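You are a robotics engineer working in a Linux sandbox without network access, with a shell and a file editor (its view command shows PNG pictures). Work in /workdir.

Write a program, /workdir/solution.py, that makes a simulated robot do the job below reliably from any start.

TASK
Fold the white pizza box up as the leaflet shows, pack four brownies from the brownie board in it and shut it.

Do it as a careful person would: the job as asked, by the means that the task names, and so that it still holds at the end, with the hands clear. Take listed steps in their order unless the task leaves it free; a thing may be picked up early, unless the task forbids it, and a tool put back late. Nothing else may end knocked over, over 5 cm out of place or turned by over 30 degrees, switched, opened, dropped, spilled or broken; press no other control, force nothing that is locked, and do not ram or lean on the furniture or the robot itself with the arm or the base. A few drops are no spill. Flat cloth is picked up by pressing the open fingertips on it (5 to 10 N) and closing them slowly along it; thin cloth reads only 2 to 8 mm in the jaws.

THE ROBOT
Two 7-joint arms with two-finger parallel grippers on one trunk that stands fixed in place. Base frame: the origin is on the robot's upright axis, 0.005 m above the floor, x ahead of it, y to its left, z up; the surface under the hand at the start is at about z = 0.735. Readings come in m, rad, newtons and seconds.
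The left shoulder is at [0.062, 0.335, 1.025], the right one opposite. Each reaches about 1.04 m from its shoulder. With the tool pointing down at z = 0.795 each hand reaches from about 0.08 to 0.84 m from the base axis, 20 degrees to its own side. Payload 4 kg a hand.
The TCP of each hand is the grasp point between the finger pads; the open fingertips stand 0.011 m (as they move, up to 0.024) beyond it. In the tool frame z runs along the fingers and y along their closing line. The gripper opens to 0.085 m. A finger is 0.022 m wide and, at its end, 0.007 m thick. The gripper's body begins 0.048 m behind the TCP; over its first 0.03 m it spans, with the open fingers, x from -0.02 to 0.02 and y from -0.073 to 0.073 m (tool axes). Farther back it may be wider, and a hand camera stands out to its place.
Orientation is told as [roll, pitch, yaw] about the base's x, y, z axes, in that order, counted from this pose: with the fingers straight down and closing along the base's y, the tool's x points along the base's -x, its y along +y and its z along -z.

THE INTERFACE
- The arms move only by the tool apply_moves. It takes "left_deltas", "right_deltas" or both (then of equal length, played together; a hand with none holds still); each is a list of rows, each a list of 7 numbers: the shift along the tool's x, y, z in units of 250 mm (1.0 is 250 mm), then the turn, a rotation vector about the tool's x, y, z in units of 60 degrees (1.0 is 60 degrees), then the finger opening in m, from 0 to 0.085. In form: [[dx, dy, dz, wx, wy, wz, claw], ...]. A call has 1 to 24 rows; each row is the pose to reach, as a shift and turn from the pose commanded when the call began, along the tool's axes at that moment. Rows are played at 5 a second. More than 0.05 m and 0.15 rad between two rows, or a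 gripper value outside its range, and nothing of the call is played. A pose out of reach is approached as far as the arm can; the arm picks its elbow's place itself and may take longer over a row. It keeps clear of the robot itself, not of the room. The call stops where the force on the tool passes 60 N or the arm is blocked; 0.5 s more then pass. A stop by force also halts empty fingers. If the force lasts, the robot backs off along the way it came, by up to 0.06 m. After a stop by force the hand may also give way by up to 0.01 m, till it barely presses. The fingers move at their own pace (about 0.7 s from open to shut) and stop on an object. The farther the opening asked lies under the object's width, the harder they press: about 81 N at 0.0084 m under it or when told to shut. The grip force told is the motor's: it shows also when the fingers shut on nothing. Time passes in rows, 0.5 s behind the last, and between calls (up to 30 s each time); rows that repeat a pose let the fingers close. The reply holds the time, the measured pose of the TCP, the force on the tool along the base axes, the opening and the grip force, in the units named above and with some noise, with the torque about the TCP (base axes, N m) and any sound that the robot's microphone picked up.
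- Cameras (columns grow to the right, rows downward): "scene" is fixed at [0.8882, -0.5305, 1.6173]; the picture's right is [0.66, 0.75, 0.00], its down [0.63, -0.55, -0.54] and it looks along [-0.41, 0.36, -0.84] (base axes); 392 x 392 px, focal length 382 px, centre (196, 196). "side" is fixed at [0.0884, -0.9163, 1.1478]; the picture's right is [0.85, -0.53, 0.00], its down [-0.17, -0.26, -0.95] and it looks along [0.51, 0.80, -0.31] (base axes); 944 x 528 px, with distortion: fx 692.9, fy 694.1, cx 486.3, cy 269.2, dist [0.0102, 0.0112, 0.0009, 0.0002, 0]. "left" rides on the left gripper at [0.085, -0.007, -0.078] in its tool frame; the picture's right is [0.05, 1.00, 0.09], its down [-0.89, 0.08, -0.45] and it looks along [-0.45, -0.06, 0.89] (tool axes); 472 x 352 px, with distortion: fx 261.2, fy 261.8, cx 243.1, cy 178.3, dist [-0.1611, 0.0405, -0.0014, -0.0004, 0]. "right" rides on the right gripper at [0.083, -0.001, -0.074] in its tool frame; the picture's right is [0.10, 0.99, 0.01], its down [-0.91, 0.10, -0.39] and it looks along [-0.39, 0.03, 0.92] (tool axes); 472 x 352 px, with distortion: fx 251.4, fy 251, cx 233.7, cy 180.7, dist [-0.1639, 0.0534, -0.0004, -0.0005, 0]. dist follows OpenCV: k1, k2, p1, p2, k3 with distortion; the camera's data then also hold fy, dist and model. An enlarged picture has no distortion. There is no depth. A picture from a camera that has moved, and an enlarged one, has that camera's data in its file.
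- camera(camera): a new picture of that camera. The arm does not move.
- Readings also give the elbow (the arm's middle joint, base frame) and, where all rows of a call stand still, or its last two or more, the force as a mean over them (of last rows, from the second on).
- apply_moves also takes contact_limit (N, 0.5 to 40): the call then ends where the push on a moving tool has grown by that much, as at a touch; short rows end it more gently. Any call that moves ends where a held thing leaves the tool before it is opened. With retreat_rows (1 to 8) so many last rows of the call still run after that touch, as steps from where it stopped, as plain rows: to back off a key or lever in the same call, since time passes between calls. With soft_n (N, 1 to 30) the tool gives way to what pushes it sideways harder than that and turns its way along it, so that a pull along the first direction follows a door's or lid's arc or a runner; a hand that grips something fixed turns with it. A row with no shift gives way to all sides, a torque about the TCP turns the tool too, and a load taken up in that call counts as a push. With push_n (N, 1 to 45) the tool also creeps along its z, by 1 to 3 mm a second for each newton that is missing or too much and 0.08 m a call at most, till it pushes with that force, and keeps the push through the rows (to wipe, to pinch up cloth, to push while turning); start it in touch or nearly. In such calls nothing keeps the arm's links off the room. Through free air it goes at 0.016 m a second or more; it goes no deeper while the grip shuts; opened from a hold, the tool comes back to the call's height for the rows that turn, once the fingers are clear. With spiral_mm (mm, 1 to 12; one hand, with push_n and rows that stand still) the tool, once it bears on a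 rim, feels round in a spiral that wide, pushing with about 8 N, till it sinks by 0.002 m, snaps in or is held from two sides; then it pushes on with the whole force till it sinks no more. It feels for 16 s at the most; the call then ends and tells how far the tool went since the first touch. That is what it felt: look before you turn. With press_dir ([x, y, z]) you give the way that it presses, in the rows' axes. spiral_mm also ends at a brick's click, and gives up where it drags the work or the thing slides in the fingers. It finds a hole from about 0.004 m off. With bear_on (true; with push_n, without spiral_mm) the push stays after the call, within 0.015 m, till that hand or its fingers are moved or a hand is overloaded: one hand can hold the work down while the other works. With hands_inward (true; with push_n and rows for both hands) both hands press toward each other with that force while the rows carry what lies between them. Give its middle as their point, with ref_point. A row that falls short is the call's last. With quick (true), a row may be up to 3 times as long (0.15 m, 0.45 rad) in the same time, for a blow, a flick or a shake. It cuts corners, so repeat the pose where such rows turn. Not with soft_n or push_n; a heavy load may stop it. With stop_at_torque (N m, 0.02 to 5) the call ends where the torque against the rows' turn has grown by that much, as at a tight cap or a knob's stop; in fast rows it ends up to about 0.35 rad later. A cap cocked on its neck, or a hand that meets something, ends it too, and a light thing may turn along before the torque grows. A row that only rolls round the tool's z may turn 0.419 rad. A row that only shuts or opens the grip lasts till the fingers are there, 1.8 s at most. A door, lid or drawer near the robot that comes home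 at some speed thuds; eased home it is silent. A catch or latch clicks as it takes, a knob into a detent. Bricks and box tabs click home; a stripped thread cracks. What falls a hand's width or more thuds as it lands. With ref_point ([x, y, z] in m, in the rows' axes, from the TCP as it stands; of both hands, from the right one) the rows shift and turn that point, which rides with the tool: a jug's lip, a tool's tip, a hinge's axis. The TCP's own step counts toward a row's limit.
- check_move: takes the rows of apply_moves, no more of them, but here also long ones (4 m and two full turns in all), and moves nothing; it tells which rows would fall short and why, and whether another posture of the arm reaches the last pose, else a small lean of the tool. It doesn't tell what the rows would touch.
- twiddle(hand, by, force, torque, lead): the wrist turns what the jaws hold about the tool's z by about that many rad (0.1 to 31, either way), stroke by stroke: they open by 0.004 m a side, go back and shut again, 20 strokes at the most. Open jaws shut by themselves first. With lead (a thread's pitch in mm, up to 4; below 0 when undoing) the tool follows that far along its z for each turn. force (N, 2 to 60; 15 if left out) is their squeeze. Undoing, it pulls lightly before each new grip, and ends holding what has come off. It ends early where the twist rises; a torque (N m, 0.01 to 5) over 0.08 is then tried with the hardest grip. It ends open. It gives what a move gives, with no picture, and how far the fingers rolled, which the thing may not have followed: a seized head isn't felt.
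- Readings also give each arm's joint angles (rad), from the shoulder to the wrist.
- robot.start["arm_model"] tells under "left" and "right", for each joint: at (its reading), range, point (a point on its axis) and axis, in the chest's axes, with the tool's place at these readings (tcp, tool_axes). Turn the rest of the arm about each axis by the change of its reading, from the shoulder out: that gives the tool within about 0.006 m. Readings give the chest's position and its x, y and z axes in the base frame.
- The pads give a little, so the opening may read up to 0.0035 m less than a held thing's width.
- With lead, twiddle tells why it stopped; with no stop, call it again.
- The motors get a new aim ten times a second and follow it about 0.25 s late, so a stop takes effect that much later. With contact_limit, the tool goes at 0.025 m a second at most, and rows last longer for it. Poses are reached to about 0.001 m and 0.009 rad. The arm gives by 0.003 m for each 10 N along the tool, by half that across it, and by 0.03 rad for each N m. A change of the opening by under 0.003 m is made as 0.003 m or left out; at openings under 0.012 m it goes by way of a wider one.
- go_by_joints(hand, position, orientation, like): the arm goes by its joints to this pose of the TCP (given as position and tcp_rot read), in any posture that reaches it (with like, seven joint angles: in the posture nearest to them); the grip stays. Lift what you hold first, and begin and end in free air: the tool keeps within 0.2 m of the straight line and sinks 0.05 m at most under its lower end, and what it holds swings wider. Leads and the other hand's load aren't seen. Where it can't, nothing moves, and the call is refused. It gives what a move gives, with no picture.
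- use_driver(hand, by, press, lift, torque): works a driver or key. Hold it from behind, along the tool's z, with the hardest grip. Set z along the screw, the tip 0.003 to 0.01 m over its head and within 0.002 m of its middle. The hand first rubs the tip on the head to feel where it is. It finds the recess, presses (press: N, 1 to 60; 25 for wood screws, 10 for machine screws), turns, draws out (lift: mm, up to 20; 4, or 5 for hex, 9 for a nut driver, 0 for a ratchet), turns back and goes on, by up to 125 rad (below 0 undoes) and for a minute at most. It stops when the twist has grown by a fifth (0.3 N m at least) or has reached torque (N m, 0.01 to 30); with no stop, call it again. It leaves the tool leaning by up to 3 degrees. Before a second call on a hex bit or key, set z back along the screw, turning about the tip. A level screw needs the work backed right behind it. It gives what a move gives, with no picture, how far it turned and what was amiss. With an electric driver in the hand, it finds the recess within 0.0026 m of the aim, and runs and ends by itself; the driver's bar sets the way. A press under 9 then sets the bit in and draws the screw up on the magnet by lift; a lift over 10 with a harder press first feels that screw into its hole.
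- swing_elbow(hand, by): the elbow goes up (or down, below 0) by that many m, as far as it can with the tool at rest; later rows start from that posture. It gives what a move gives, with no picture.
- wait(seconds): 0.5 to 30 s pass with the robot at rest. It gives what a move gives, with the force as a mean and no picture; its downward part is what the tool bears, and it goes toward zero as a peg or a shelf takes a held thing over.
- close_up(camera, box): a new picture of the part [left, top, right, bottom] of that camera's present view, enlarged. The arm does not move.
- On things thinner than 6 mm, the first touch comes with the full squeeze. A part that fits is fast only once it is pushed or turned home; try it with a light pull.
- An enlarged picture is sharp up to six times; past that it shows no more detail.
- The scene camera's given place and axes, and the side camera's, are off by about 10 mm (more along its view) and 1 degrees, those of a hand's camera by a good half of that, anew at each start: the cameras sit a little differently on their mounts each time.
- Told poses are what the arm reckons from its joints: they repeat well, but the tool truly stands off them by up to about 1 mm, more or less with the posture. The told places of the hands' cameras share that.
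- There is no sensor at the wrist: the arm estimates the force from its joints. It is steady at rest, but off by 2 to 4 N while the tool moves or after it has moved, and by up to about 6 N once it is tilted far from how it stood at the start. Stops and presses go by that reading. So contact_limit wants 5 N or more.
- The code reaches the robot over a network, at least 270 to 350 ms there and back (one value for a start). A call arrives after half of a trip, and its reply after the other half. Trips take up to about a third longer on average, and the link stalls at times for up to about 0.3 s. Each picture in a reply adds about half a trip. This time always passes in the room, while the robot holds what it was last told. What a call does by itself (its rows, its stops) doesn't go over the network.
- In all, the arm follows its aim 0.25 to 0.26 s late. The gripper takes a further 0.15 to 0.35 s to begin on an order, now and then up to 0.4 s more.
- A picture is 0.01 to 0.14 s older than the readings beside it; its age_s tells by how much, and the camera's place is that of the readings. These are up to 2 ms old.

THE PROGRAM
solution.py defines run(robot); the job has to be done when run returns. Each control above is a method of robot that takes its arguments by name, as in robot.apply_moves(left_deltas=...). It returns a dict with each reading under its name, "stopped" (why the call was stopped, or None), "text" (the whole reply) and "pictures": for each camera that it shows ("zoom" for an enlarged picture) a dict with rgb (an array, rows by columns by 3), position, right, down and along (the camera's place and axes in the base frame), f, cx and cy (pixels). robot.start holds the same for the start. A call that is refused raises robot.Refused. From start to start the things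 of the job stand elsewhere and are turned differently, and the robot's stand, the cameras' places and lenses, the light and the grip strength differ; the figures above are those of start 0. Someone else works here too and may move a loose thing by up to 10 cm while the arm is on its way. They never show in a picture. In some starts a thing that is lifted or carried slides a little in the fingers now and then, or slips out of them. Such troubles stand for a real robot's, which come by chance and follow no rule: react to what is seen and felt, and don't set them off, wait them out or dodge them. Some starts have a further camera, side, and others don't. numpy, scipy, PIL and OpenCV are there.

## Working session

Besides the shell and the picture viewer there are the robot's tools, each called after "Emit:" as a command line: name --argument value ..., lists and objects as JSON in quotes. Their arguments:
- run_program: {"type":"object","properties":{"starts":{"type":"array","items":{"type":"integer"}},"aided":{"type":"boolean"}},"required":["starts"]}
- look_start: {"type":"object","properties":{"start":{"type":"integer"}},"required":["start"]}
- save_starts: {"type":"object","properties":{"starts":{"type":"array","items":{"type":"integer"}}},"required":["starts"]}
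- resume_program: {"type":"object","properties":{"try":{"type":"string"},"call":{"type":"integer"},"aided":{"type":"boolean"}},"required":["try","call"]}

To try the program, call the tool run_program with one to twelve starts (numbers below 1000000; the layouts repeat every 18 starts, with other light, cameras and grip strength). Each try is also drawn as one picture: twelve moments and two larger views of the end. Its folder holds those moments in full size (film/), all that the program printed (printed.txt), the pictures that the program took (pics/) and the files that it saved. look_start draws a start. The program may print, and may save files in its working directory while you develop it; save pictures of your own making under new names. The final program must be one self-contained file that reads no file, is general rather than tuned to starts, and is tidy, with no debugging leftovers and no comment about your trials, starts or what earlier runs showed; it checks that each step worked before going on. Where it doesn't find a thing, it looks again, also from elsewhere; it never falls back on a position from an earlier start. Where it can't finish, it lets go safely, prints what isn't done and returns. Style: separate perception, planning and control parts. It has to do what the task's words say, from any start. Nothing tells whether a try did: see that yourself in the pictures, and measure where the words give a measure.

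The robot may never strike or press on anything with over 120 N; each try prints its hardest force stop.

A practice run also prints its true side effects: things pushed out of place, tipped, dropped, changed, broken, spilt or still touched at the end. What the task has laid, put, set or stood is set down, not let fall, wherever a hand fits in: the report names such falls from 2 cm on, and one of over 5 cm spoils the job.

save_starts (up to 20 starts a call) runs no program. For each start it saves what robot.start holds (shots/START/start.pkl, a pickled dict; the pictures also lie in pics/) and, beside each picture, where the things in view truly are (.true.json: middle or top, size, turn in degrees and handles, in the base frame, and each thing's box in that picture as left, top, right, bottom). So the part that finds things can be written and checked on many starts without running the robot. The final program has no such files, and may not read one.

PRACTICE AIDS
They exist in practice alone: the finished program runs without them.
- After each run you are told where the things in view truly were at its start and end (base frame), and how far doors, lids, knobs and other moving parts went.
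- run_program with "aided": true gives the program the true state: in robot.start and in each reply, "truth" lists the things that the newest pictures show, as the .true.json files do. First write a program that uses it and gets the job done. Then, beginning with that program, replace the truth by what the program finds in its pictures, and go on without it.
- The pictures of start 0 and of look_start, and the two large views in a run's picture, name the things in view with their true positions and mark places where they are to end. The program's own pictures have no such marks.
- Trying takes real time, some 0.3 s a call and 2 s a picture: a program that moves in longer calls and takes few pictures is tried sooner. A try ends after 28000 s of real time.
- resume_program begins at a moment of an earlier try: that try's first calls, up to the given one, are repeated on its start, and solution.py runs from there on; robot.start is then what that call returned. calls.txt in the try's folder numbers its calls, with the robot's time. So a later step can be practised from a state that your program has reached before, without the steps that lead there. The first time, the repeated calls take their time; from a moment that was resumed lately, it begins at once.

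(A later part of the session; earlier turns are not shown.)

```bash
cd /workdir && wc -l dev/src/* && cat dev/build.sh && cat dev/src/4_job.py
```

```text
  180 dev/src/0_geometry.py
  318 dev/src/1_perception.py
  187 dev/src/1b_things.py
  122 dev/src/2a_planning.py
  284 dev/src/2b_folds.py
  142 dev/src/2c_places.py
  135 dev/src/3_control.py
  385 dev/src/4_job.py
 1753 total
#!/bin/bash
cd /workdir; cat $(ls dev/src/*.py | LC_ALL=C sort) "$@" > solution.py; python3 -m py_compile solution.py; rm -rf __pycache__

# -------------------------------------------------------------------------- the job

HOLDING_FORCE = 36.0
SEARCH_AREA = ((250, -300), (800, 500))


class Job:
    def __init__(self, robot):
        self.arms = Arms(robot)
        self.box = self.table = None
        self.views = []
        self.marks = dict(FLAT_PARTS)
        self.headroom = {"left": 110, "right": 110}
        self.survey_shifts = itertools.cycle([(0, 0, 0), (-30, -90, 30), (30, 60, 30)])
        self.brownie_sizes = []

    # Looking

    def survey(self):
        """Finds the blank, corrects the cameras' mounts by it and maps the table."""
        arms, views, shift = self.arms, [], next(self.survey_shifts)
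        for hand in HANDS:
            arms.mounts[hand][:] = 0
            arms.unwind(hand, survey_poses(hand, shift)[1])
        for left, right in zip(*(survey_poses(hand, shift) for hand in HANDS)):
            arms.travel(left=left, right=right)
            views += [arms.look(hand) for hand in HANDS]
        rough, _ = search_shape(views, FLAT_BLANK, *SEARCH_AREA, 740, range(-180, 180, 3))
        self.box, agreement = fit_shape(views, FLAT_BLANK, rough, (20, 12, 6, 3), 10, True)
        if agreement < 0.4:
            raise Failure("the flat box isn't found")
        for hand in HANDS:
            for height, swing, lean in ((170, 80, 0), (260, 0, 25), (170, -80, 0)):
                arms.travel(**{hand: hover_pose(hand, self.box.at((0, 40, 0)), height, swing, lean),
                               OTHER[hand]: rest_pose(OTHER[hand])})
                views.append(arms.look(hand))
        self.box, agreement = fit_shape(views, FLAT_BLANK, self.box, (12, 6, 3), 10, True)
        if agreement < 0.75:
            raise Failure("the pictures of the flat box don't agree")
        self.feel_table()
        table = Table(views, self.box)
        table.board = find_board(views[2:6], table)
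        self.table = table
        self.locate()

    def feel_table(self):
        pose = self.box.hand(0, 0, CARD, -60 - self.box.yaw)
        self.approach(left=pose, right=rest_pose("right"))
        self.arms.press("left", pose, 14)
        self.box = self.box.sub(0, 0, self.box.local(self.arms.pose("left").tips)[2] - CARD + PAD_GIVE)

    def locate(self):
        """Finds the box anew by the edges that are still where the blank has them, or by its rim."""
        shape = edges(*self.marks.values())
        most_turn, middle = (180, 70) if "lid" in self.marks else (42, 45)
        for height in (230, 280, 250, 230):
            self.approach(**lookout_poses(self.box.at((0, middle, 0)), height))
            self.views = [self.arms.look(hand) for hand in HANDS]
            place, self.agreement = fit_shape(self.views, shape, self.box, (12, 6, 3))
            if self.agreement > 0.55:
                self.box = place
                return
            x, y, z = self.box.origin
            rough, _ = search_shape(self.views, shape, (x - 150, y - 150), (x + 150, y + 150), z,
                                    self.box.yaw + np.arange(-most_turn, most_turn + 1, 3))
            place, agreement = fit_shape(self.views, shape, rough, (12, 6, 3))
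            if agreement > 0.4:
                self.box = place
        raise Failure("the box isn't found again")

    def box_in_place(self):
        self.glance = share_seen([self.arms.look(hand) for hand in HANDS], edges(*self.marks.values()), self.box, 4)
        return self.glance > 0.3

    # Common moves

    def clear(self, *hands):
        for hand in hands:
            self.arms.rise(hand, self.box.origin[2] + self.headroom[hand])

    def approach(self, **goals):
        """Brings hands over these poses, high enough to pass over the box."""
        self.clear(*goals)
        heights = {hand: self.box.local(goal.tips)[2] for hand, goal in goals.items()}
        self.arms.travel(**{hand: goal.shifted(UP * max(self.headroom[hand] - heights[hand], 0))
                            for hand, goal in goals.items()})

    def get_ready(self, work):
        holding = pressing_pose(self.box, *best_stance(self.table, self.box, work))
        self.approach(**{work.hand: work.parts[0](self.box)[0].poses[0], OTHER[work.hand]: holding})
        return holding

    def begin(self, work):
        """One hand holds the box down, the other is ready over its first pose."""
        holding = self.get_ready(work)
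        if not self.box_in_place():
            self.locate()
            holding = self.get_ready(work)
        self.arms.press(OTHER[work.hand], holding, HOLDING_FORCE)

    def do(self, work, pinches=()):
        """Does a work and looks at the box. The parts numbered in `pinches` have to end with card in the fingers."""
        self.begin(work)
        for number, part in enumerate(work.parts):
            self.arms.play(work.hand, part(self.box))
            if number in pinches:
                self.expect_width(work.hand, CARD)
        self.clear(work.hand)
        self.locate()

    def pinches(self, hand, width):
        return -1.7 < self.arms.pose(hand).opening - width < 2.5

    def expect_width(self, hand, width):
        if not self.pinches(hand, width):
            raise Failure("the card isn't between the fingers as it should be")

    def slide(self, grips, outline, goal):
        grip, places = sliding_way(self.table, grips, outline, self.box, goal)
        hand = grip.hand
        self.approach(**{hand: grip.pose(self.box, 26), OTHER[hand]: rest_pose(OTHER[hand])})
        self.arms.move(**{hand: [grip.pose(self.box, 26)]})
        self.arms.move(**{hand: [grip.pose(self.box)] * 4})
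        self.expect_width(hand, grip.thickness)
        self.arms.move(20, **{hand: [grip.pose(place, height=19) for place in places] + [grip.pose(goal)]})
        self.arms.move(**{hand: [grip.pose(goal, 26)] * 4})
        self.box = goal
        self.locate()
        if apart(self.box, goal) > 25:
            raise Failure("the box hasn't come along")

    def let_go(self):
        """Opens the fingers a little and lifts both hands off the work, the one that holds it down last."""
        for hand in sorted(HANDS, key=lambda hand: self.arms.force(hand)[2]):
            pose = self.arms.pose(hand)
            self.arms.move(**{hand: [pose.opened(min(pose.opening + 14, 85) if pose.opening > 1 else 0)] * 3})
            if self.box is not None:
                self.clear(hand)

    def attempt(self, step, *details, tries=4):
        """Does a step, and does it again from a fresh look if it fails."""
        for _ in range(tries - 1):
            try:
                return step(*details)
            except Failure as failure:
                print("Trying again: %s." % failure)
                self.let_go()
                if self.table is not None:
                    self.locate()
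        return step(*details)

    # The leaflet's steps

    def find_things(self):
        self.attempt(self.survey)

    def raise_side(self, sides):
        """Raises the handiest of these side walls, and leaves only that one in the list."""
        side, work = best_side(self.table, self.box, sides)
        sides[:] = [side]
        self.marks.pop(side, None)
        self.do(work)
        if side_angle(self.views, self.box, side) < 65:
            raise Failure("a side wall doesn't stand")
        return side

    def raise_sides(self):
        first = self.attempt(self.raise_side, list(BOTH))
        works = [side_work(-first, near_hand(-first), 90), ears_work(-1), ears_work(1), FRONT_WORK]
        goal = best_place(self.table, works, BLANK_OUTLINE, range(-115, -70, 10))
        self.attempt(self.slide, side_grips(first), BLANK_OUTLINE, goal)
        self.attempt(self.raise_side, [-first])

    def fold_ears_of(self, side):
        self.do(ears_work(side))
        self.note = [round(float(ear_contrast(self.views, self.box, side, end)), 2) for end in BOTH]
        if min(ear_contrast(self.views, self.box, side, end) for end in BOTH) < 0.18:
            raise Failure("an ear isn't folded in")

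    def fold_ears(self):
        for side in BOTH:
            self.attempt(self.fold_ears_of, side)

    def see_front(self):
        self.approach(right=front_frame(self.box).hand(85, 0, 110, -90))
        self.note = front_angles(self.views + [self.arms.look("right")], self.box)
        return self.note

    def lift_front(self):
        self.do(FRONT_WORK._replace(parts=[front_lift_strokes]))
        wall, bend = self.see_front()
        if on_inner_wall(wall, bend, INNER_WALL)[1] < 28 or bend < wall - 20:
            raise Failure("the front's creases aren't broken")

    def roll_front(self):
        rolling = partial(front_roll_strokes, start=self.see_front())
        self.begin(FRONT_WORK._replace(parts=[rolling]))
        self.arms.play("right", rolling(self.box))
        for _ in range(3):
            if self.arms.pose("right").opening > 3 * CARD + 2:
                self.arms.play("right", front_rock_strokes(self.box, self.box.local(self.arms.pose("right").tips)[2]))
        self.expect_width("right", 3 * CARD)
        self.arms.play("right", front_slot_strokes(self.box))

    def front_stands(self):
        self.note = share_seen(self.views, FRONT_RIM, self.box, 5)
        return self.note > 0.75

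    def lock_front(self):
        if self.front_stands():
            self.begin(FRONT_WORK._replace(parts=[front_click_strokes]))
        else:
            self.arms.heard = ""
            self.roll_front()
        for stroke in front_click_strokes(self.box):
            if self.arms.heard.count("click") < 2:
                self.arms.play("right", [stroke])
        self.clear("right")
        self.locate()
        self.front_stands()
        if "click" not in self.arms.heard:
            raise Failure("the tabs haven't clicked in")

    def fold_front(self):
        del self.marks["front"]
        self.attempt(self.lift_front)
        self.attempt(self.lock_front)
        self.marks.update(TRAY_PARTS)

    def see_lid(self):
        self.note = lid_angles(self.views, self.box)
        return self.note

    def lift_lid(self):
        self.do(lid_work() if self.marks.pop("lid", None) else lid_work(self.see_lid()), [0])
        if self.see_lid().slope < 64:
            raise Failure("the lid doesn't stand")

    def raise_lid(self):
        works = [lid_work(), wing_work(-1), wing_work(1), FLAP_WORK, PACKING_WORK, SHUTTING_WORK]
        goal = best_place(self.table, works, TRAY_OUTLINE, range(-40, 25, 10))
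        self.attempt(self.slide, TRAY_GRIPS, TRAY_OUTLINE, goal)
        self.headroom["left"] = 225
        self.attempt(self.lift_lid)

    def fold_wing(self, side):
        creased = self.see_lid().wings[side] > 48
        self.do(wing_work(side, creased), [] if creased else [0])
        if self.see_lid().wings[side] < 83:
            raise Failure("a wing of the lid isn't square to it")

    def fold_flap(self):
        self.do(FLAP_WORK, [0])
        if self.see_lid().flap < 28:
            raise Failure("the lid's flap isn't creased")

    def fold_lid_flaps(self):
        for side in BOTH:
            self.attempt(self.fold_wing, side)
        self.attempt(self.fold_flap)

    # The brownies

    def look_down_on(self, spot):
        self.approach(right=overhead_pose(spot), left=rest_pose("left"))
        return self.arms.look("right")

    def see_tray(self):
        self.locate()
        return TrayView(self.look_down_on(self.box.origin), self.box)

    def seek_brownies(self, wanted, astray):
        """The brownies to choose from. If the board is short of them, those astray in the box or round it go first."""
        board = self.table.board.place.origin
        between = (board + self.box.origin) / 2
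        for spot in (board, between, between + (100, 0, 0), between - (100, 0, 0), board - (0, 120, 0)):
            found = loose_brownies(self.look_down_on(spot), self.table, self.box)
            self.brownie_sizes += [brownie.size for brownie in found]
            if astray and len(found) < wanted:
                return astray
            if found:
                return found
        raise Failure("no brownie is found")

    def close_in(self, brownie):
        """Hovers right over a brownie and gives its place as seen from there."""
        hover = brownie_pose(brownie.place, BROWNIE_HEIGHT + 12, 85)
        self.approach(right=hover)
        self.arms.move(20, right=[hover])
        view = self.arms.look("right")
        seen = fit_block([view], brownie.place.origin, BROWNIE_HEIGHT, BROWNIE_SIZES, 14)
        place = Frame(seen.place.origin, brownie.place.yaw + wrap(seen.place.yaw - brownie.place.yaw, 90))
        self.note = (brownie, Block(place, seen.size))
        if not covers_place(view, place) or apart(place, brownie.place, 25) > 10:
            raise Failure("the brownie isn't where it was")
        return place

    def take(self, place, size):
        """Closes the fingers in one go, only just onto the soft brownie, and gives their opening."""
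        self.arms.move(right=[brownie_pose(place, BROWNIE_HEIGHT + 8, size + 15)] * 3)
        self.arms.move(12, right=[brownie_pose(place, 0, size + 15)])
        for squeeze in (2.2, 3.6, 5.0):
            self.arms.move(right=[brownie_pose(place, 0, size + 8)] * 4)
            self.arms.move(right=[brownie_pose(place, 0, size - squeeze)])
            self.arms.move(right=[brownie_pose(place, 0, size - squeeze)] * 9)
            if self.arms.feels_grip("right"):
                return size - squeeze
        raise Failure("the fingers find no brownie")

    def expect_held(self):
        if not self.arms.feels_grip("right"):
            raise Failure("the brownie isn't in the fingers")

    def pack_one(self, brownie, berth):
        place = self.close_in(brownie)
        size = np.median(self.brownie_sizes) + 2.5
        opening = self.take(place, size)
        height = self.box.origin[2] + CARRYING_HEIGHT - place.origin[2]
        self.arms.move(10, right=[brownie_pose(place, height, opening)])
        self.expect_held()
        self.arms.move(25, right=carrying_way(self.arms.commanded["right"], self.box, berth))
        self.expect_held()
        self.arms.play("right", laying_strokes(self.box, berth, opening))
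        self.arms.move(right=[self.arms.commanded["right"].opened(size + 6)] * 3)
        self.clear("right")

    def pack(self):
        empty = tray = self.see_tray()
        for _ in range(15):
            free = [berth for berth in BERTHS if not tray.holds(berth, empty)]
            if not free:
                return
            packed = [Block(self.box.sub(*berth, CARD), np.mean(BROWNIE_SIZES)) for berth in BERTHS if berth not in free]
            astray = [brownie for brownie in tray.brownies(empty)
                      if all(beyond_block(other, brownie.place.origin) > 12 for other in packed)]
            try:
                self.pack_one(best_grasp(self.table, self.seek_brownies(len(free), astray), packed), free[0])
            except Failure as failure:
                print("Trying again: %s." % failure)
                self.let_go()
            tray = self.see_tray()
        raise Failure("not all four brownies are in the box")

    # The lid

    def is_shut(self):
        """An open lid hides the back rim from in front, and one that is ajar the front rim from behind."""
        self.note = [share_seen(self.views, BACK_RIM, self.box, 5)]
        if self.note[0] < 0.6:
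            return False
        self.arms.travel(left=self.box.hand(0, 70, 150, 90, 85, 15, 90), right=rest_pose("right"))
        self.note.append(share_seen([self.arms.look("left")], FRONT_RIM, self.box, 5))
        return self.note[1] > 0.6

    def lay_lid(self):
        turns = shutting_turns(self.box)
        self.approach(**{hand: stroke.poses[0] for hand, stroke in turns[:2]})
        for hand, stroke in turns:
            self.arms.play(hand, [stroke])
        self.arms.move(left=[self.box.hand(0, 110, 35, 0)])
        self.locate()
        if not self.is_shut():
            raise Failure("the lid isn't shut")

    def shut(self):
        self.attempt(self.lay_lid, tries=2)
        self.approach(**{hand: rest_pose(hand) for hand in HANDS})


def run(robot):
    job = Job(robot)
    steps = [("finding the box and the brownies", job.find_things), ("raising the side walls", job.raise_sides),
             ("folding the ears in", job.fold_ears), ("locking the front wall", job.fold_front),
             ("raising the lid", job.raise_lid), ("folding the lid's flaps", job.fold_lid_flaps),
             ("packing the brownies", job.pack), ("shutting the box", job.shut)]
    try:
        while steps:
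            steps[0][1]()
            del steps[0]
        print("The box is folded, packed and shut.")
    except (Failure, robot.Refused) as failure:
        print("Stopped: %s. Not done: %s." % (failure, ", ".join(name for name, _ in steps)))
        with contextlib.suppress(Failure, robot.Refused):
            job.let_go()
```

```bash
cd /workdir && cat dev/src/2b_folds.py dev/src/2c_places.py
```

```text
# The folds. A flap's frame lies on its crease, with x pointing outward along the flat flap.

def pressing_pose(box, x, y, camera, lean, toward):
    """Shut fingers, their lowest corner on the box's floor."""
    corner = 11 * abs(cosd(camera - toward)) + 7 * abs(sind(camera - toward))
    return box.hand(x, y, CARD + corner * sind(lean), camera, 0, lean, toward)


def side_strokes(box, side, camera):
    """A pad lifts the side wall by its edge, then folds it far over, so that it springs back upright."""
    flap = box.sub(side * SIDE_X, 0, yaw=outward(side))
    bite, radius = SIDE - 10.5, 0.7 * SIDE

    def pad(x, z):
        return flap.hand(x, 0, z + 0.7, camera - outward(side), 60, 6, 0, pad=0)

    over = [pad(SIDE, 2), pad(0.75 * SIDE, 0.41 * SIDE), pad(0.5 * SIDE, 0.58 * SIDE)]
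    over += [pad(radius * cosd(a) + 1.5 * sind(a), 1.5 + radius * sind(a) - 1.5 * cosd(a))
             for a in np.linspace(90, 155, 5)]
    return [Stroke([pad(SIDE + 8, 70), pad(SIDE + 8, 8)]),
            Stroke([pad(SIDE + 8, -3), pad(bite, -3), pad(bite, -3)], 5),
            Stroke([pad(bite * cosd(a), (bite + 2) * sind(a)) for a in np.linspace(6, 55, 9)], 6),
            Stroke([pad(SIDE + 6, 23), pad(SIDE + 6, 3)], 12),
            Stroke(over, 9, dwell=6),
            Stroke(over[-2:2:-1] + [pad(0.5 * SIDE, radius + 5), pad(0.5 * SIDE, 80)], 15)]


def ear_strokes(box, side, end):
    """Shut fingers fold an ear far in, from where it springs back square, or to lean on the front wall."""
    slope, far = 77, 170 if end > 0 else 140

    def behind(angle, up=16):
        thick = 1.5 + 11 * abs(sind(angle)) + 7 * abs(cosd(angle))
        along, inward = 36 * cosd(angle) + thick * sind(angle), 36 * sind(angle) - thick * cosd(angle)
        return box.hand(side * (SIDE_X + up * cosd(slope) - inward * sind(slope)), end * (EAR_Y + along),
                        1.5 + up * sind(slope) + inward * cosd(slope) / 2, 90, 0, 12, outward(side))

    return [Stroke([behind(-20, 70), behind(-20)]),
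            Stroke([behind(a) for a in np.linspace(0, 90, 7)], 10),
            Stroke([behind(a) for a in np.linspace(90, far, 7)] + [behind(far)] * 3, 10),
            Stroke([behind(a) for a in np.linspace(far, 90, 4)] + [behind(90, 80)], 15)]


def upright_strokes(box, side):
    """Pushes a side wall back upright after its ears were folded."""
    flap = box.sub(side * SIDE_X, 0, yaw=outward(side))

    def tips(x, z):
        return flap.hand(x, 0, z, 90 - outward(side))

    return [Stroke([tips(30, 85), tips(30, 30)]), Stroke([tips(7, 30), tips(7, 30), tips(25, 30)], 8),
            Stroke([tips(30, 90)])]


def behind_edge(wall, bend, overlap):
    """Where an upright finger ends that touches the inner wall from behind."""
    (edge_x, edge_z), (x, z) = (on_inner_wall(wall, bend, INNER_WALL - short) for short in (0, overlap))
    return (x, z) if x > edge_x else (edge_x, edge_z - overlap)


def front_lift_strokes(box):
    """A pad lifts the front's free edge and breaks its creases, that of the inner wall the more."""
    flap, length = front_frame(box), WALL + INNER_WALL

    def pad(x, z, lean=7):
        return flap.hand(x, 0, z + 0.7, -90, 50, lean, 0, pad=0)

    def on_edge(wall, bend, bite, lean):
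        x, z = behind_edge(wall, bend, 3.5)
        return pad(x - bite, z, lean)

    way = [(3, 4, 10, 7), (6, 11, 10, 7), (9, 22, 9, 7), (13, 36, 7, 2), (19, 52, 5, -4), (28, 70, 3, -10),
           (34, 82, 3, -12)]
    return [Stroke([pad(length + 8, 90), pad(length + 8, 8)]),
            Stroke([pad(length + 8, -3), pad(length - 10, -3), pad(length - 10, -3)], 5),
            Stroke([pad(length - 11, 15), pad(length - 10, 5), pad(length + 3, 4), pad(length + 3, -1),
                    pad(length - 10, -1)], 4),
            Stroke([on_edge(*stage) for stage in way], 8),
            Stroke([pad(35, 75, -5), pad(80, 75, 0), pad(80, 110, 0)], 20)]


def front_roll_strokes(box, start=(12, 36)):
    """Stands the front up from these angles; then one pad backs it and the other rolls its inner wall over the ears."""
    def inner_pad(x, z, opening=0, lean=0):
        return front_frame(box).hand(x, 0, z, -90, opening, lean, 0, pad=180)

    def shut_behind(wall, bend, gap=-2, overlap=7.5):
        x, z = behind_edge(wall, bend, overlap)
        return inner_pad(x + 7 + gap, z)

    def astride(inner, outer):
        span = np.subtract(outer, inner)
        return inner_pad(*inner, np.linalg.norm(span), -heading(span))

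    ready = shut_behind(*start, 16, 12)
    way = [(start[0] + share * (79 - start[0]), bend) for share, bend in ((0.25, 58), (0.45, 74), (0.7, 83), (1, 89))]
    strokes = [Stroke([ready.shifted(55 * UP)] * 4 + [ready], 20),
               Stroke([shut_behind(*start, -4, 12)] + [shut_behind(*angles) for angles in way], 7),
               Stroke([inner_pad(-25, 53, opening) for opening in [*range(4, 49, 4), 48]]),
               Stroke([astride((-25, 52), (21, 38))], 7),
               Stroke([astride((-25, 52), (11, 38))] * 3 + [astride((-34, 51), (2, 37))], 4),
               Stroke([astride((-34, 42), (3, 35))], 4)]
    # An open fingertip curls if it is dragged, so it keeps to one spot of the card till that is steep.
    for angle, radius in ((15, 27.5), (30, 28), (45, 29), (56, 30), (63, 33), (63, 37)):
        x, z = -6.5 - radius * cosd(angle) - 1.5 * sind(angle), 42 - radius * sind(angle)
        strokes.append(Stroke([astride((x, z), (4, min(z, 33)))] * 2, 5))
    # Leaning outward lifts the tabs over the floor.
    return strokes + [Stroke([inner_pad(2 - opening, 8, opening, lean)] * 3, 5)
                      for opening, lean in ((25, 0), (22, 1), (18, 3), (14, 5), (10, 7), (6, 0))]


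def front_rock_strokes(box, height):
    """Pulls a little and rocks the squeezing fingers, which walks tabs on that stick on the floor."""
    return [Stroke([front_frame(box).hand(-3, 0, height + 4, -90, 4, lean, 0)] * 2, 5) for lean in (0, 6, 12, 0)]


def front_slot_strokes(box):
    """The inner pad draws the tabs down into their slots as it lets go."""
    def inner_pad(x, z, opening):
        return front_frame(box).hand(x, 0, z, -90, opening, pad=180)

    return [Stroke([inner_pad(-2, 8, 15)] * 3 + [inner_pad(-2, 0, 15)] * 3 + [inner_pad(-11, 1, 15)], 2),
            Stroke([inner_pad(-16, 6, 26)] * 3 + [inner_pad(-16, 76, 26)])]


def front_click_strokes(box):
    """Shut fingers press ever harder on the top of the front."""
    def tips(z):
        return front_frame(box).hand(-7, 0, z, -90)

    return [Stroke([tips(70)] * 4 + [tips(52)]), *(Stroke([tips(z)], 4) for z in range(44, 20, -4))]


def lid_lift_strokes(box, lid=Lid(0, 0, 0, {})):
    """A pad lifts the lid by its edge from how it lies till it stands, and the fingers take hold of it."""
    flap, length = box.sub(0, END_Y, yaw=90), LID + FLAP
    bite = length - 7 - np.clip(0.8 * (lid.flap - 10), 0, 38)

    def pad(x, z, lean=7):
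        return flap.hand(x, 0, z + 0.8, -90, 44, lean, 0, pad=0)

    def on_lid(wall, slope, along=bite):
        wall = max(wall, lid.wall)
        return WALL * cosd(wall) + along * cosd(slope), WALL * sind(wall) + along * sind(slope) - 1

    x, z = on_lid(0, lid.slope)
    beyond, below = on_lid(0, lid.slope, length)[0] + 8 + lid.slope / 4, max(z - 9, -3)
    way = [(2, 5), (4, 12), (5, 22), (4, 35), (2, 50), (2, 62), (3, 75), (6, 90, bite - 3)]
    standing = lid_frame(box, max(8, lid.wall), 90)
    return [Stroke([pad(beyond, below + 93), pad(beyond, below + 11)]),
            Stroke([pad(beyond, below), pad(x, below), pad(x, below)], 5),
            *(Stroke([pad(*on_lid(*stage))], 10 + stage[1] / 10) for stage in way if stage[1] > lid.slope),
            Stroke([pad(*on_lid(8, 90, 132), 4), pad(*on_lid(8, 89, 125), 0)], 20),
            Stroke([standing.hand(0, 1.5 - gap / 2, 125, 0, gap) for gap in (30, 20, 10)]
                   + [standing.hand(0, 0, 125, 0, 1)] * 4)]


def back_wall_strokes(box):
    """Pulls the held lid forward till the back wall stands, and lets both spring back."""
    def holding(wall, slope, opening=1, up=125):
        return lid_frame(box, wall, slope).hand(0, 0, up, 0, opening)

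    return [Stroke([holding(25, 90), holding(45, 90), holding(60, 93)], 10),
            Stroke([holding(75, 97), holding(92, 100)], 10),
            Stroke([holding(70, 88), holding(50, 80)] + [holding(50, 80, 40)] * 4, 20),
            Stroke([holding(45, 70, 40), holding(45, 70, 40, 200)], 20)]


LID_AT_REST = (38.5, 72)


def wing_pinch(box, side, angle, opening, up=105):
    wing = lid_frame(box, *LID_AT_REST).sub(side * WING_X, 0, yaw=-side * angle)
    return wing.hand(side * 28, 0, up, 0, opening, 15, outward(side))


def wing_grasp_strokes(box, side):
    return [Stroke([box.hand(side * 112, 160, 215, 0, 50)] + [wing_pinch(box, side, 0, 50, up) for up in (138, 105)]),
            Stroke([wing_pinch(box, side, 0, 1)] * 2)]


def wing_turn_strokes(box, side):
    """Turns the held wing in as far as the fingers fit, and lets it go."""
    def turning(start, end, count):
        return [wing_pinch(box, side, angle, 1) for angle in np.linspace(start, end, count)]

    return [Stroke(turning(0, 60, 9)), Stroke(turning(60, 125, 9)),
            Stroke(turning(125, 60, 5) + [wing_pinch(box, side, 60, 25)] * 2 + [wing_pinch(box, side, 60, 25, 200)])]


def across_wing(box, side, out, front, up=116, back=1.5, opening=None, lean=25, away=0):
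    """One pad behind the lid near a wing's crease, the other by `out` and `front` from it, on the wing."""
    span = np.array([out / cosd(lean), front])
    width = np.linalg.norm(span)
    axes = turn("y", side * lean) @ turn("z", side * np.degrees(np.arctan2(*span)))
    pivot = lid_frame(box, LID_AT_REST[0] + 8, 90).sub(side * (WING_X - 20 + away), back, up, axes=axes)
    return pivot.hand(side * 11, -width / 2, 0, 0, width if opening is None else opening)


def wing_flatten_strokes(box, side):
    """Squeezes a wing flat against the lid, from where it springs back square."""
    def across(*place, **more):
        return across_wing(box, side, *place, **more)

    def folding(start, end, count):
        return [across(20 + 26 * cosd(a) + 1.5 * sind(a), 1.5 + 26 * sind(a) - 1.5 * cosd(a))
                for a in np.linspace(start, end, count)]

    return [Stroke([across(50, 35, up, 58, lean=0, away=55) for up in (170, 116)]
                   + [across(50, 35, 116, 58), across(50, 35), across(46, 24), across(46, 24)]),
            Stroke(folding(55, 100, 7)), Stroke(folding(100, 140, 6)),
            Stroke([across(0, 14), across(0, 8), across(0, 7, opening=3)])]


def wing_release_strokes(box, side):
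    return [Stroke([across_wing(box, side, 0, 7, opening=50), across_wing(box, side, 15, 60, back=45),
                    across_wing(box, side, 15, 60, 190, 60, lean=0, away=10)])]


def flap_pinch(box, share, angle, opening, up=12):
    """On the lid's flap, with the lid laid back by a share of the way that keeps the hand upright."""
    wall, slope = np.array(LID_AT_REST) * (1 - share) + np.array([28, 50]) * share
    return lid_frame(box, wall, slope).sub(-40, 0, LID, axes=turn("x", angle)).hand(0, 0, up, 0, opening)


def flap_grasp_strokes(box):
    return [Stroke([flap_pinch(box, 0, 0, 50, 60), flap_pinch(box, 0, 0, 50)]), Stroke([flap_pinch(box, 0, 0, 1)] * 2)]


def flap_turn_strokes(box):
    """Creases the flap only so far that its spring later holds the lid shut."""
    return [Stroke([flap_pinch(box, t, 100 * t, 1) for t in np.linspace(0, 1, 11)]),
            Stroke([flap_pinch(box, t, 50 + 50 * t, 1) for t in np.linspace(1, 0, 6)]),
            Stroke([flap_pinch(box, 0, 50, 30)] * 2 + [flap_pinch(box, 0, 50, 30, 60)])]


BERTHS = [(-35, 37), (35, 37), (-35, -23), (35, -23)]
GRIP_HEIGHT, CARRYING_HEIGHT = 4.0, 47.0


def brownie_pose(place, height, opening):
    """The fingers astride a brownie's place, closing along its x."""
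    return place.hand(0, 2, GRIP_HEIGHT + height, 90, opening, 8, -90)


def carrying_way(start, box, berth):
    """Low over the table to above the berth, and higher only where the brownie passes over the rim."""
    goal = brownie_pose(box.sub(*berth), CARRYING_HEIGHT, start.opening)
    poses = divided(start, free_way("right", start, goal), 15)
    beyond = [(np.abs(box.local(pose.tips)[:2]) - (SIDE_X, END_Y)).max() for pose in poses]
    return [pose.shifted(UP * np.clip((80 - gap) / 4, 0, 7)) for pose, gap in zip(poses, beyond)] + [goal]


def laying_strokes(box, berth, opening):
    place = box.sub(*berth, CARD)
    return [Stroke([brownie_pose(place, height, opening) for height in (CARRYING_HEIGHT - CARD, 12)], 20),
            Stroke([brownie_pose(place, 0.5, opening)], 5)]


def shutting_turns(box):
    """Strokes of both hands in turn: the left lays the lid over, the right tucks its flap in."""
    def front(y, z, lean=45):
        return box.hand(0, y - 7 * cosd(lean), z - 7 * sind(lean), 0, 0, lean, -90)

    def back(y, z):
        return box.hand(0, y + 7, z, 0)

    def on_flap(slope, bend):
        angle = slope + bend
        return front(END_Y + LID * cosd(slope) + 20 * cosd(angle) + 1.5 * sind(angle),
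                     1.5 + WALL + LID * sind(slope) + 20 * sind(angle) - 1.5 * cosd(angle), 30)

    return [("left", Stroke([back(250, 220), back(230, 58)])),
            ("right", Stroke([front(-100, 90), front(-100, 32), front(-79, 32)])),
            *(("left", Stroke([back(*spot)], 10)) for spot in ((130, 58), (100, 58), (80, 60), (62, 60), (48, 57))),
            ("right", Stroke([front(-125, 40), front(-125, 135, 30), on_flap(143, 50)])),
            ("right", Stroke([on_flap(150, 50), on_flap(159, 50)], 10)),
            ("left", Stroke([back(55, 75), back(100, 60), back(100, 30), back(79, 30)], 20)),
            ("right", Stroke([on_flap(159, bend) for bend in (70, 85, 100, 112)], 5)),
            ("right", Stroke([on_flap(164, 112), on_flap(169, 108)], 5)),
            ("right", Stroke([front(-90, 55, 30), front(-90, 110, 20)], 15)),
            ("right", Stroke([front(-48, 100, 15), front(-48, 60, 15)], 15)),
            ("right", Stroke([front(-48, 46, 15)], 5))]


# Where the box has to lie for the folds, and how the other hand holds it down.

Work = namedtuple("Work", "hand parts stances")


def stances(spots, headings, leans=(25,)):
    return [(x, y, toward + roll, lean, toward)
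            for (x, y), toward, lean, roll in itertools.product(spots, headings, leans, (0, 180))]


def side_stances(side):
    return stances([(-side * 40, 0)], outward(-side) + np.array([0, -30, 30, -60, 60]))


def near_hand(side):
    return "right" if side > 0 else "left"


def side_work(side, hand, camera):
    return Work(hand, [partial(side_strokes, side=side, camera=camera)], side_stances(side))


def ears_work(side):
    parts = [partial(ear_strokes, side=side, end=end) for end in BOTH] + [partial(upright_strokes, side=side)]
    return Work(near_hand(side), parts, side_stances(side))


def lid_work(*lid):
    return Work("left", [lambda box: lid_lift_strokes(box, *lid), back_wall_strokes], TRAY_STANCES)


def wing_work(side, creased=False):
    parts = (wing_grasp_strokes, wing_turn_strokes, wing_flatten_strokes, wing_release_strokes)
    return Work("left", [partial(part, side=side) for part in parts[2 * creased:]], TRAY_STANCES)


TRAY_STANCES = stances([(0, -25)], (-90, -120, -60), (20,)) + stances([(25, 0)], (0, -30), (20,))
FRONT_WORK = Work("right", [front_lift_strokes, front_roll_strokes],
                  stances([(0, 45), (-20, 38)], (135, 155)))
FLAP_WORK = Work("left", [flap_grasp_strokes, flap_turn_strokes], TRAY_STANCES)
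SHUTTING_WORK = Work("right", [lambda box: [stroke for hand, stroke in shutting_turns(box) if hand == "right"]], [])
PACKING_WORK = Work("right", [partial(laying_strokes, berth=berth, opening=40) for berth in BERTHS], [])


def margin(table, hand, poses, shifts=np.zeros(3)):
    """What is left of reach, of room round the hand and of table under low fingers, for each shift."""
    middles, radii = (np.concatenate(part) for part in zip(*(pose.spheres() for pose in poses)))
    middles = middles + np.asarray(shifts)[..., None, :]
    aloft = 10 * np.maximum(middles[..., 2] - table.chart.height - 15, 0)
    room = np.minimum(table.clearance(middles) - radii + 10, 2 * table.from_edge(middles) + aloft)
    return np.minimum(reach_margin(hand, poses, shifts), room.min(axis=-1))


def work_margins(table, box, work, shifts=np.zeros(3)):
    """Margins of the working hand, and of the holding hand in each of its stances."""
    poses = poses_of([stroke for part in work.parts for stroke in part(box)])[::2]
    holding = [pressing_pose(box, *stance) for stance in work.stances]
    gaps = arm_gaps(work.hand, poses, holding)
    return margin(table, work.hand, poses, shifts), np.array(
        [np.minimum(margin(table, OTHER[work.hand], [pose], shifts), gap) for pose, gap in zip(holding, gaps)])


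def work_margin(table, box, work, shifts=np.zeros(3)):
    working, holding = work_margins(table, box, work, shifts)
    return np.minimum(working, holding.max(axis=0)) if work.stances else working


def best_stance(table, box, work):
    return work.stances[np.minimum(work_margins(table, box, work)[1], 35).argmax()]


def best_side(table, box, sides):
    """The side wall to raise next, and the work that does it with the most room."""
    options = [(side, side_work(side, hand, camera)) for side in sides
               for hand in (near_hand(side), near_hand(-side)) for camera in (90, -90)]
    return max(options, key=lambda option: min(work_margin(table, box, option[1]), 35))


def best_place(table, works, outline, yaws):
    """The place for the box that leaves these works the most room."""
    middle = np.array([480, 160, table.chart.height])
    shifts = np.array([(x, y, 0) for x in range(-90, 140, 10) for y in range(-140, 150, 10)])
    floor = np.array([(x * SIDE_X, y * END_Y, 0) for x in BOTH for y in BOTH])
    best = (np.inf, None)
    for yaw in yaws:
        box = Frame(middle, yaw)
        card, corners = (box.at(points) + shifts[:, None] for points in (outline, floor))
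        margins = [work_margin(table, box, work, shifts) for work in works]
        margins += [2 * table.clearance(card).min(axis=1) - 20, table.from_edge(card).min(axis=1) + 50,
                    2 * table.from_edge(corners).min(axis=1) + 10]
        strain = np.exp(-np.clip(margins, -300, 100) / 12).sum(axis=0)
        if strain.min() < best[0]:
            best = (strain.min(), Frame(middle + shifts[strain.argmin()], yaw))
    return best[1]


def sliding_way(table, grips, outline, start, goal):
    """The grip and the places by which the box is slid to open ground, turned there and slid to the goal."""
    pivot = (outline.min(axis=0) + outline.max(axis=0)) / 2
    first, last = start.at(pivot), goal.at(pivot)
    yaws = start.yaw + wrap(goal.yaw - start.yaw) * np.clip(np.arange(-4, 13) / 8, 0, 1)
    best = (np.inf, None)
    for x, y in itertools.product(range(-120, 121, 30), range(-60, 181, 30)):
        via = (first + last) / 2 + (x, y, 0)
        middles = np.vstack([np.linspace(first, via, 5), [via] * 7, np.linspace(via, last, 5)])
        places = [Frame(middle, yaw).sub(*-pivot) for middle, yaw in zip(middles, yaws)]
        card = np.array([place.at(outline) for place in places])
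        room = np.concatenate([table.clearance(card).min(axis=1), table.from_edge(card).min(axis=1) + 25])
        cost = np.exp(-room / 10).sum() + np.linalg.norm(np.diff(middles, axis=0), axis=1).sum() / 500
        for grip in grips:
            strain = cost + 10 * np.exp(-margin(table, grip.hand, [grip.pose(place) for place in places]) / 15)
            if strain < best[0]:
                best = (strain, (grip, places))
    return best[1]


class WallGrip(namedtuple("WallGrip", "hand x y camera thickness")):
    """A hold on a standing wall, by which the box is slid."""

    def pose(self, box, play=-2, height=18):
        return box.hand(self.x, self.y, height, self.camera, self.thickness + play)


def side_grips(side):
    return [WallGrip(hand, side * SIDE_X, 0, camera, CARD) for hand in HANDS for camera in (90, -90)]


TRAY_GRIPS = [WallGrip("right", 0, 3.5 - END_Y, camera, 3 * CARD) for camera in (180, 0)]


def best_grasp(table, brownies, others):
    """The brownie to take next, its place turned so that the fingers have most room on its x."""
    def merit(brownie):
        fingers = brownie.place.at([(x * (brownie.size / 2 + 12), y, 0) for x in BOTH for y in (-10, 0, 10)])
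        room = min([20] + [beyond_block(other, fingers).min() for other in brownies + others
                           if np.linalg.norm(other.place.origin - brownie.place.origin) > 10])
        poses = [brownie_pose(brownie.place, height, 70) for height in (45, 70)]
        return min(room, margin(table, "right", poses)) - abs(wrap(brownie.place.yaw + 20)) / 30

    return max((Block(place.sub(0, 0, yaw=by), size) for place, size in brownies for by in range(0, 360, 90)), key=merit)
```

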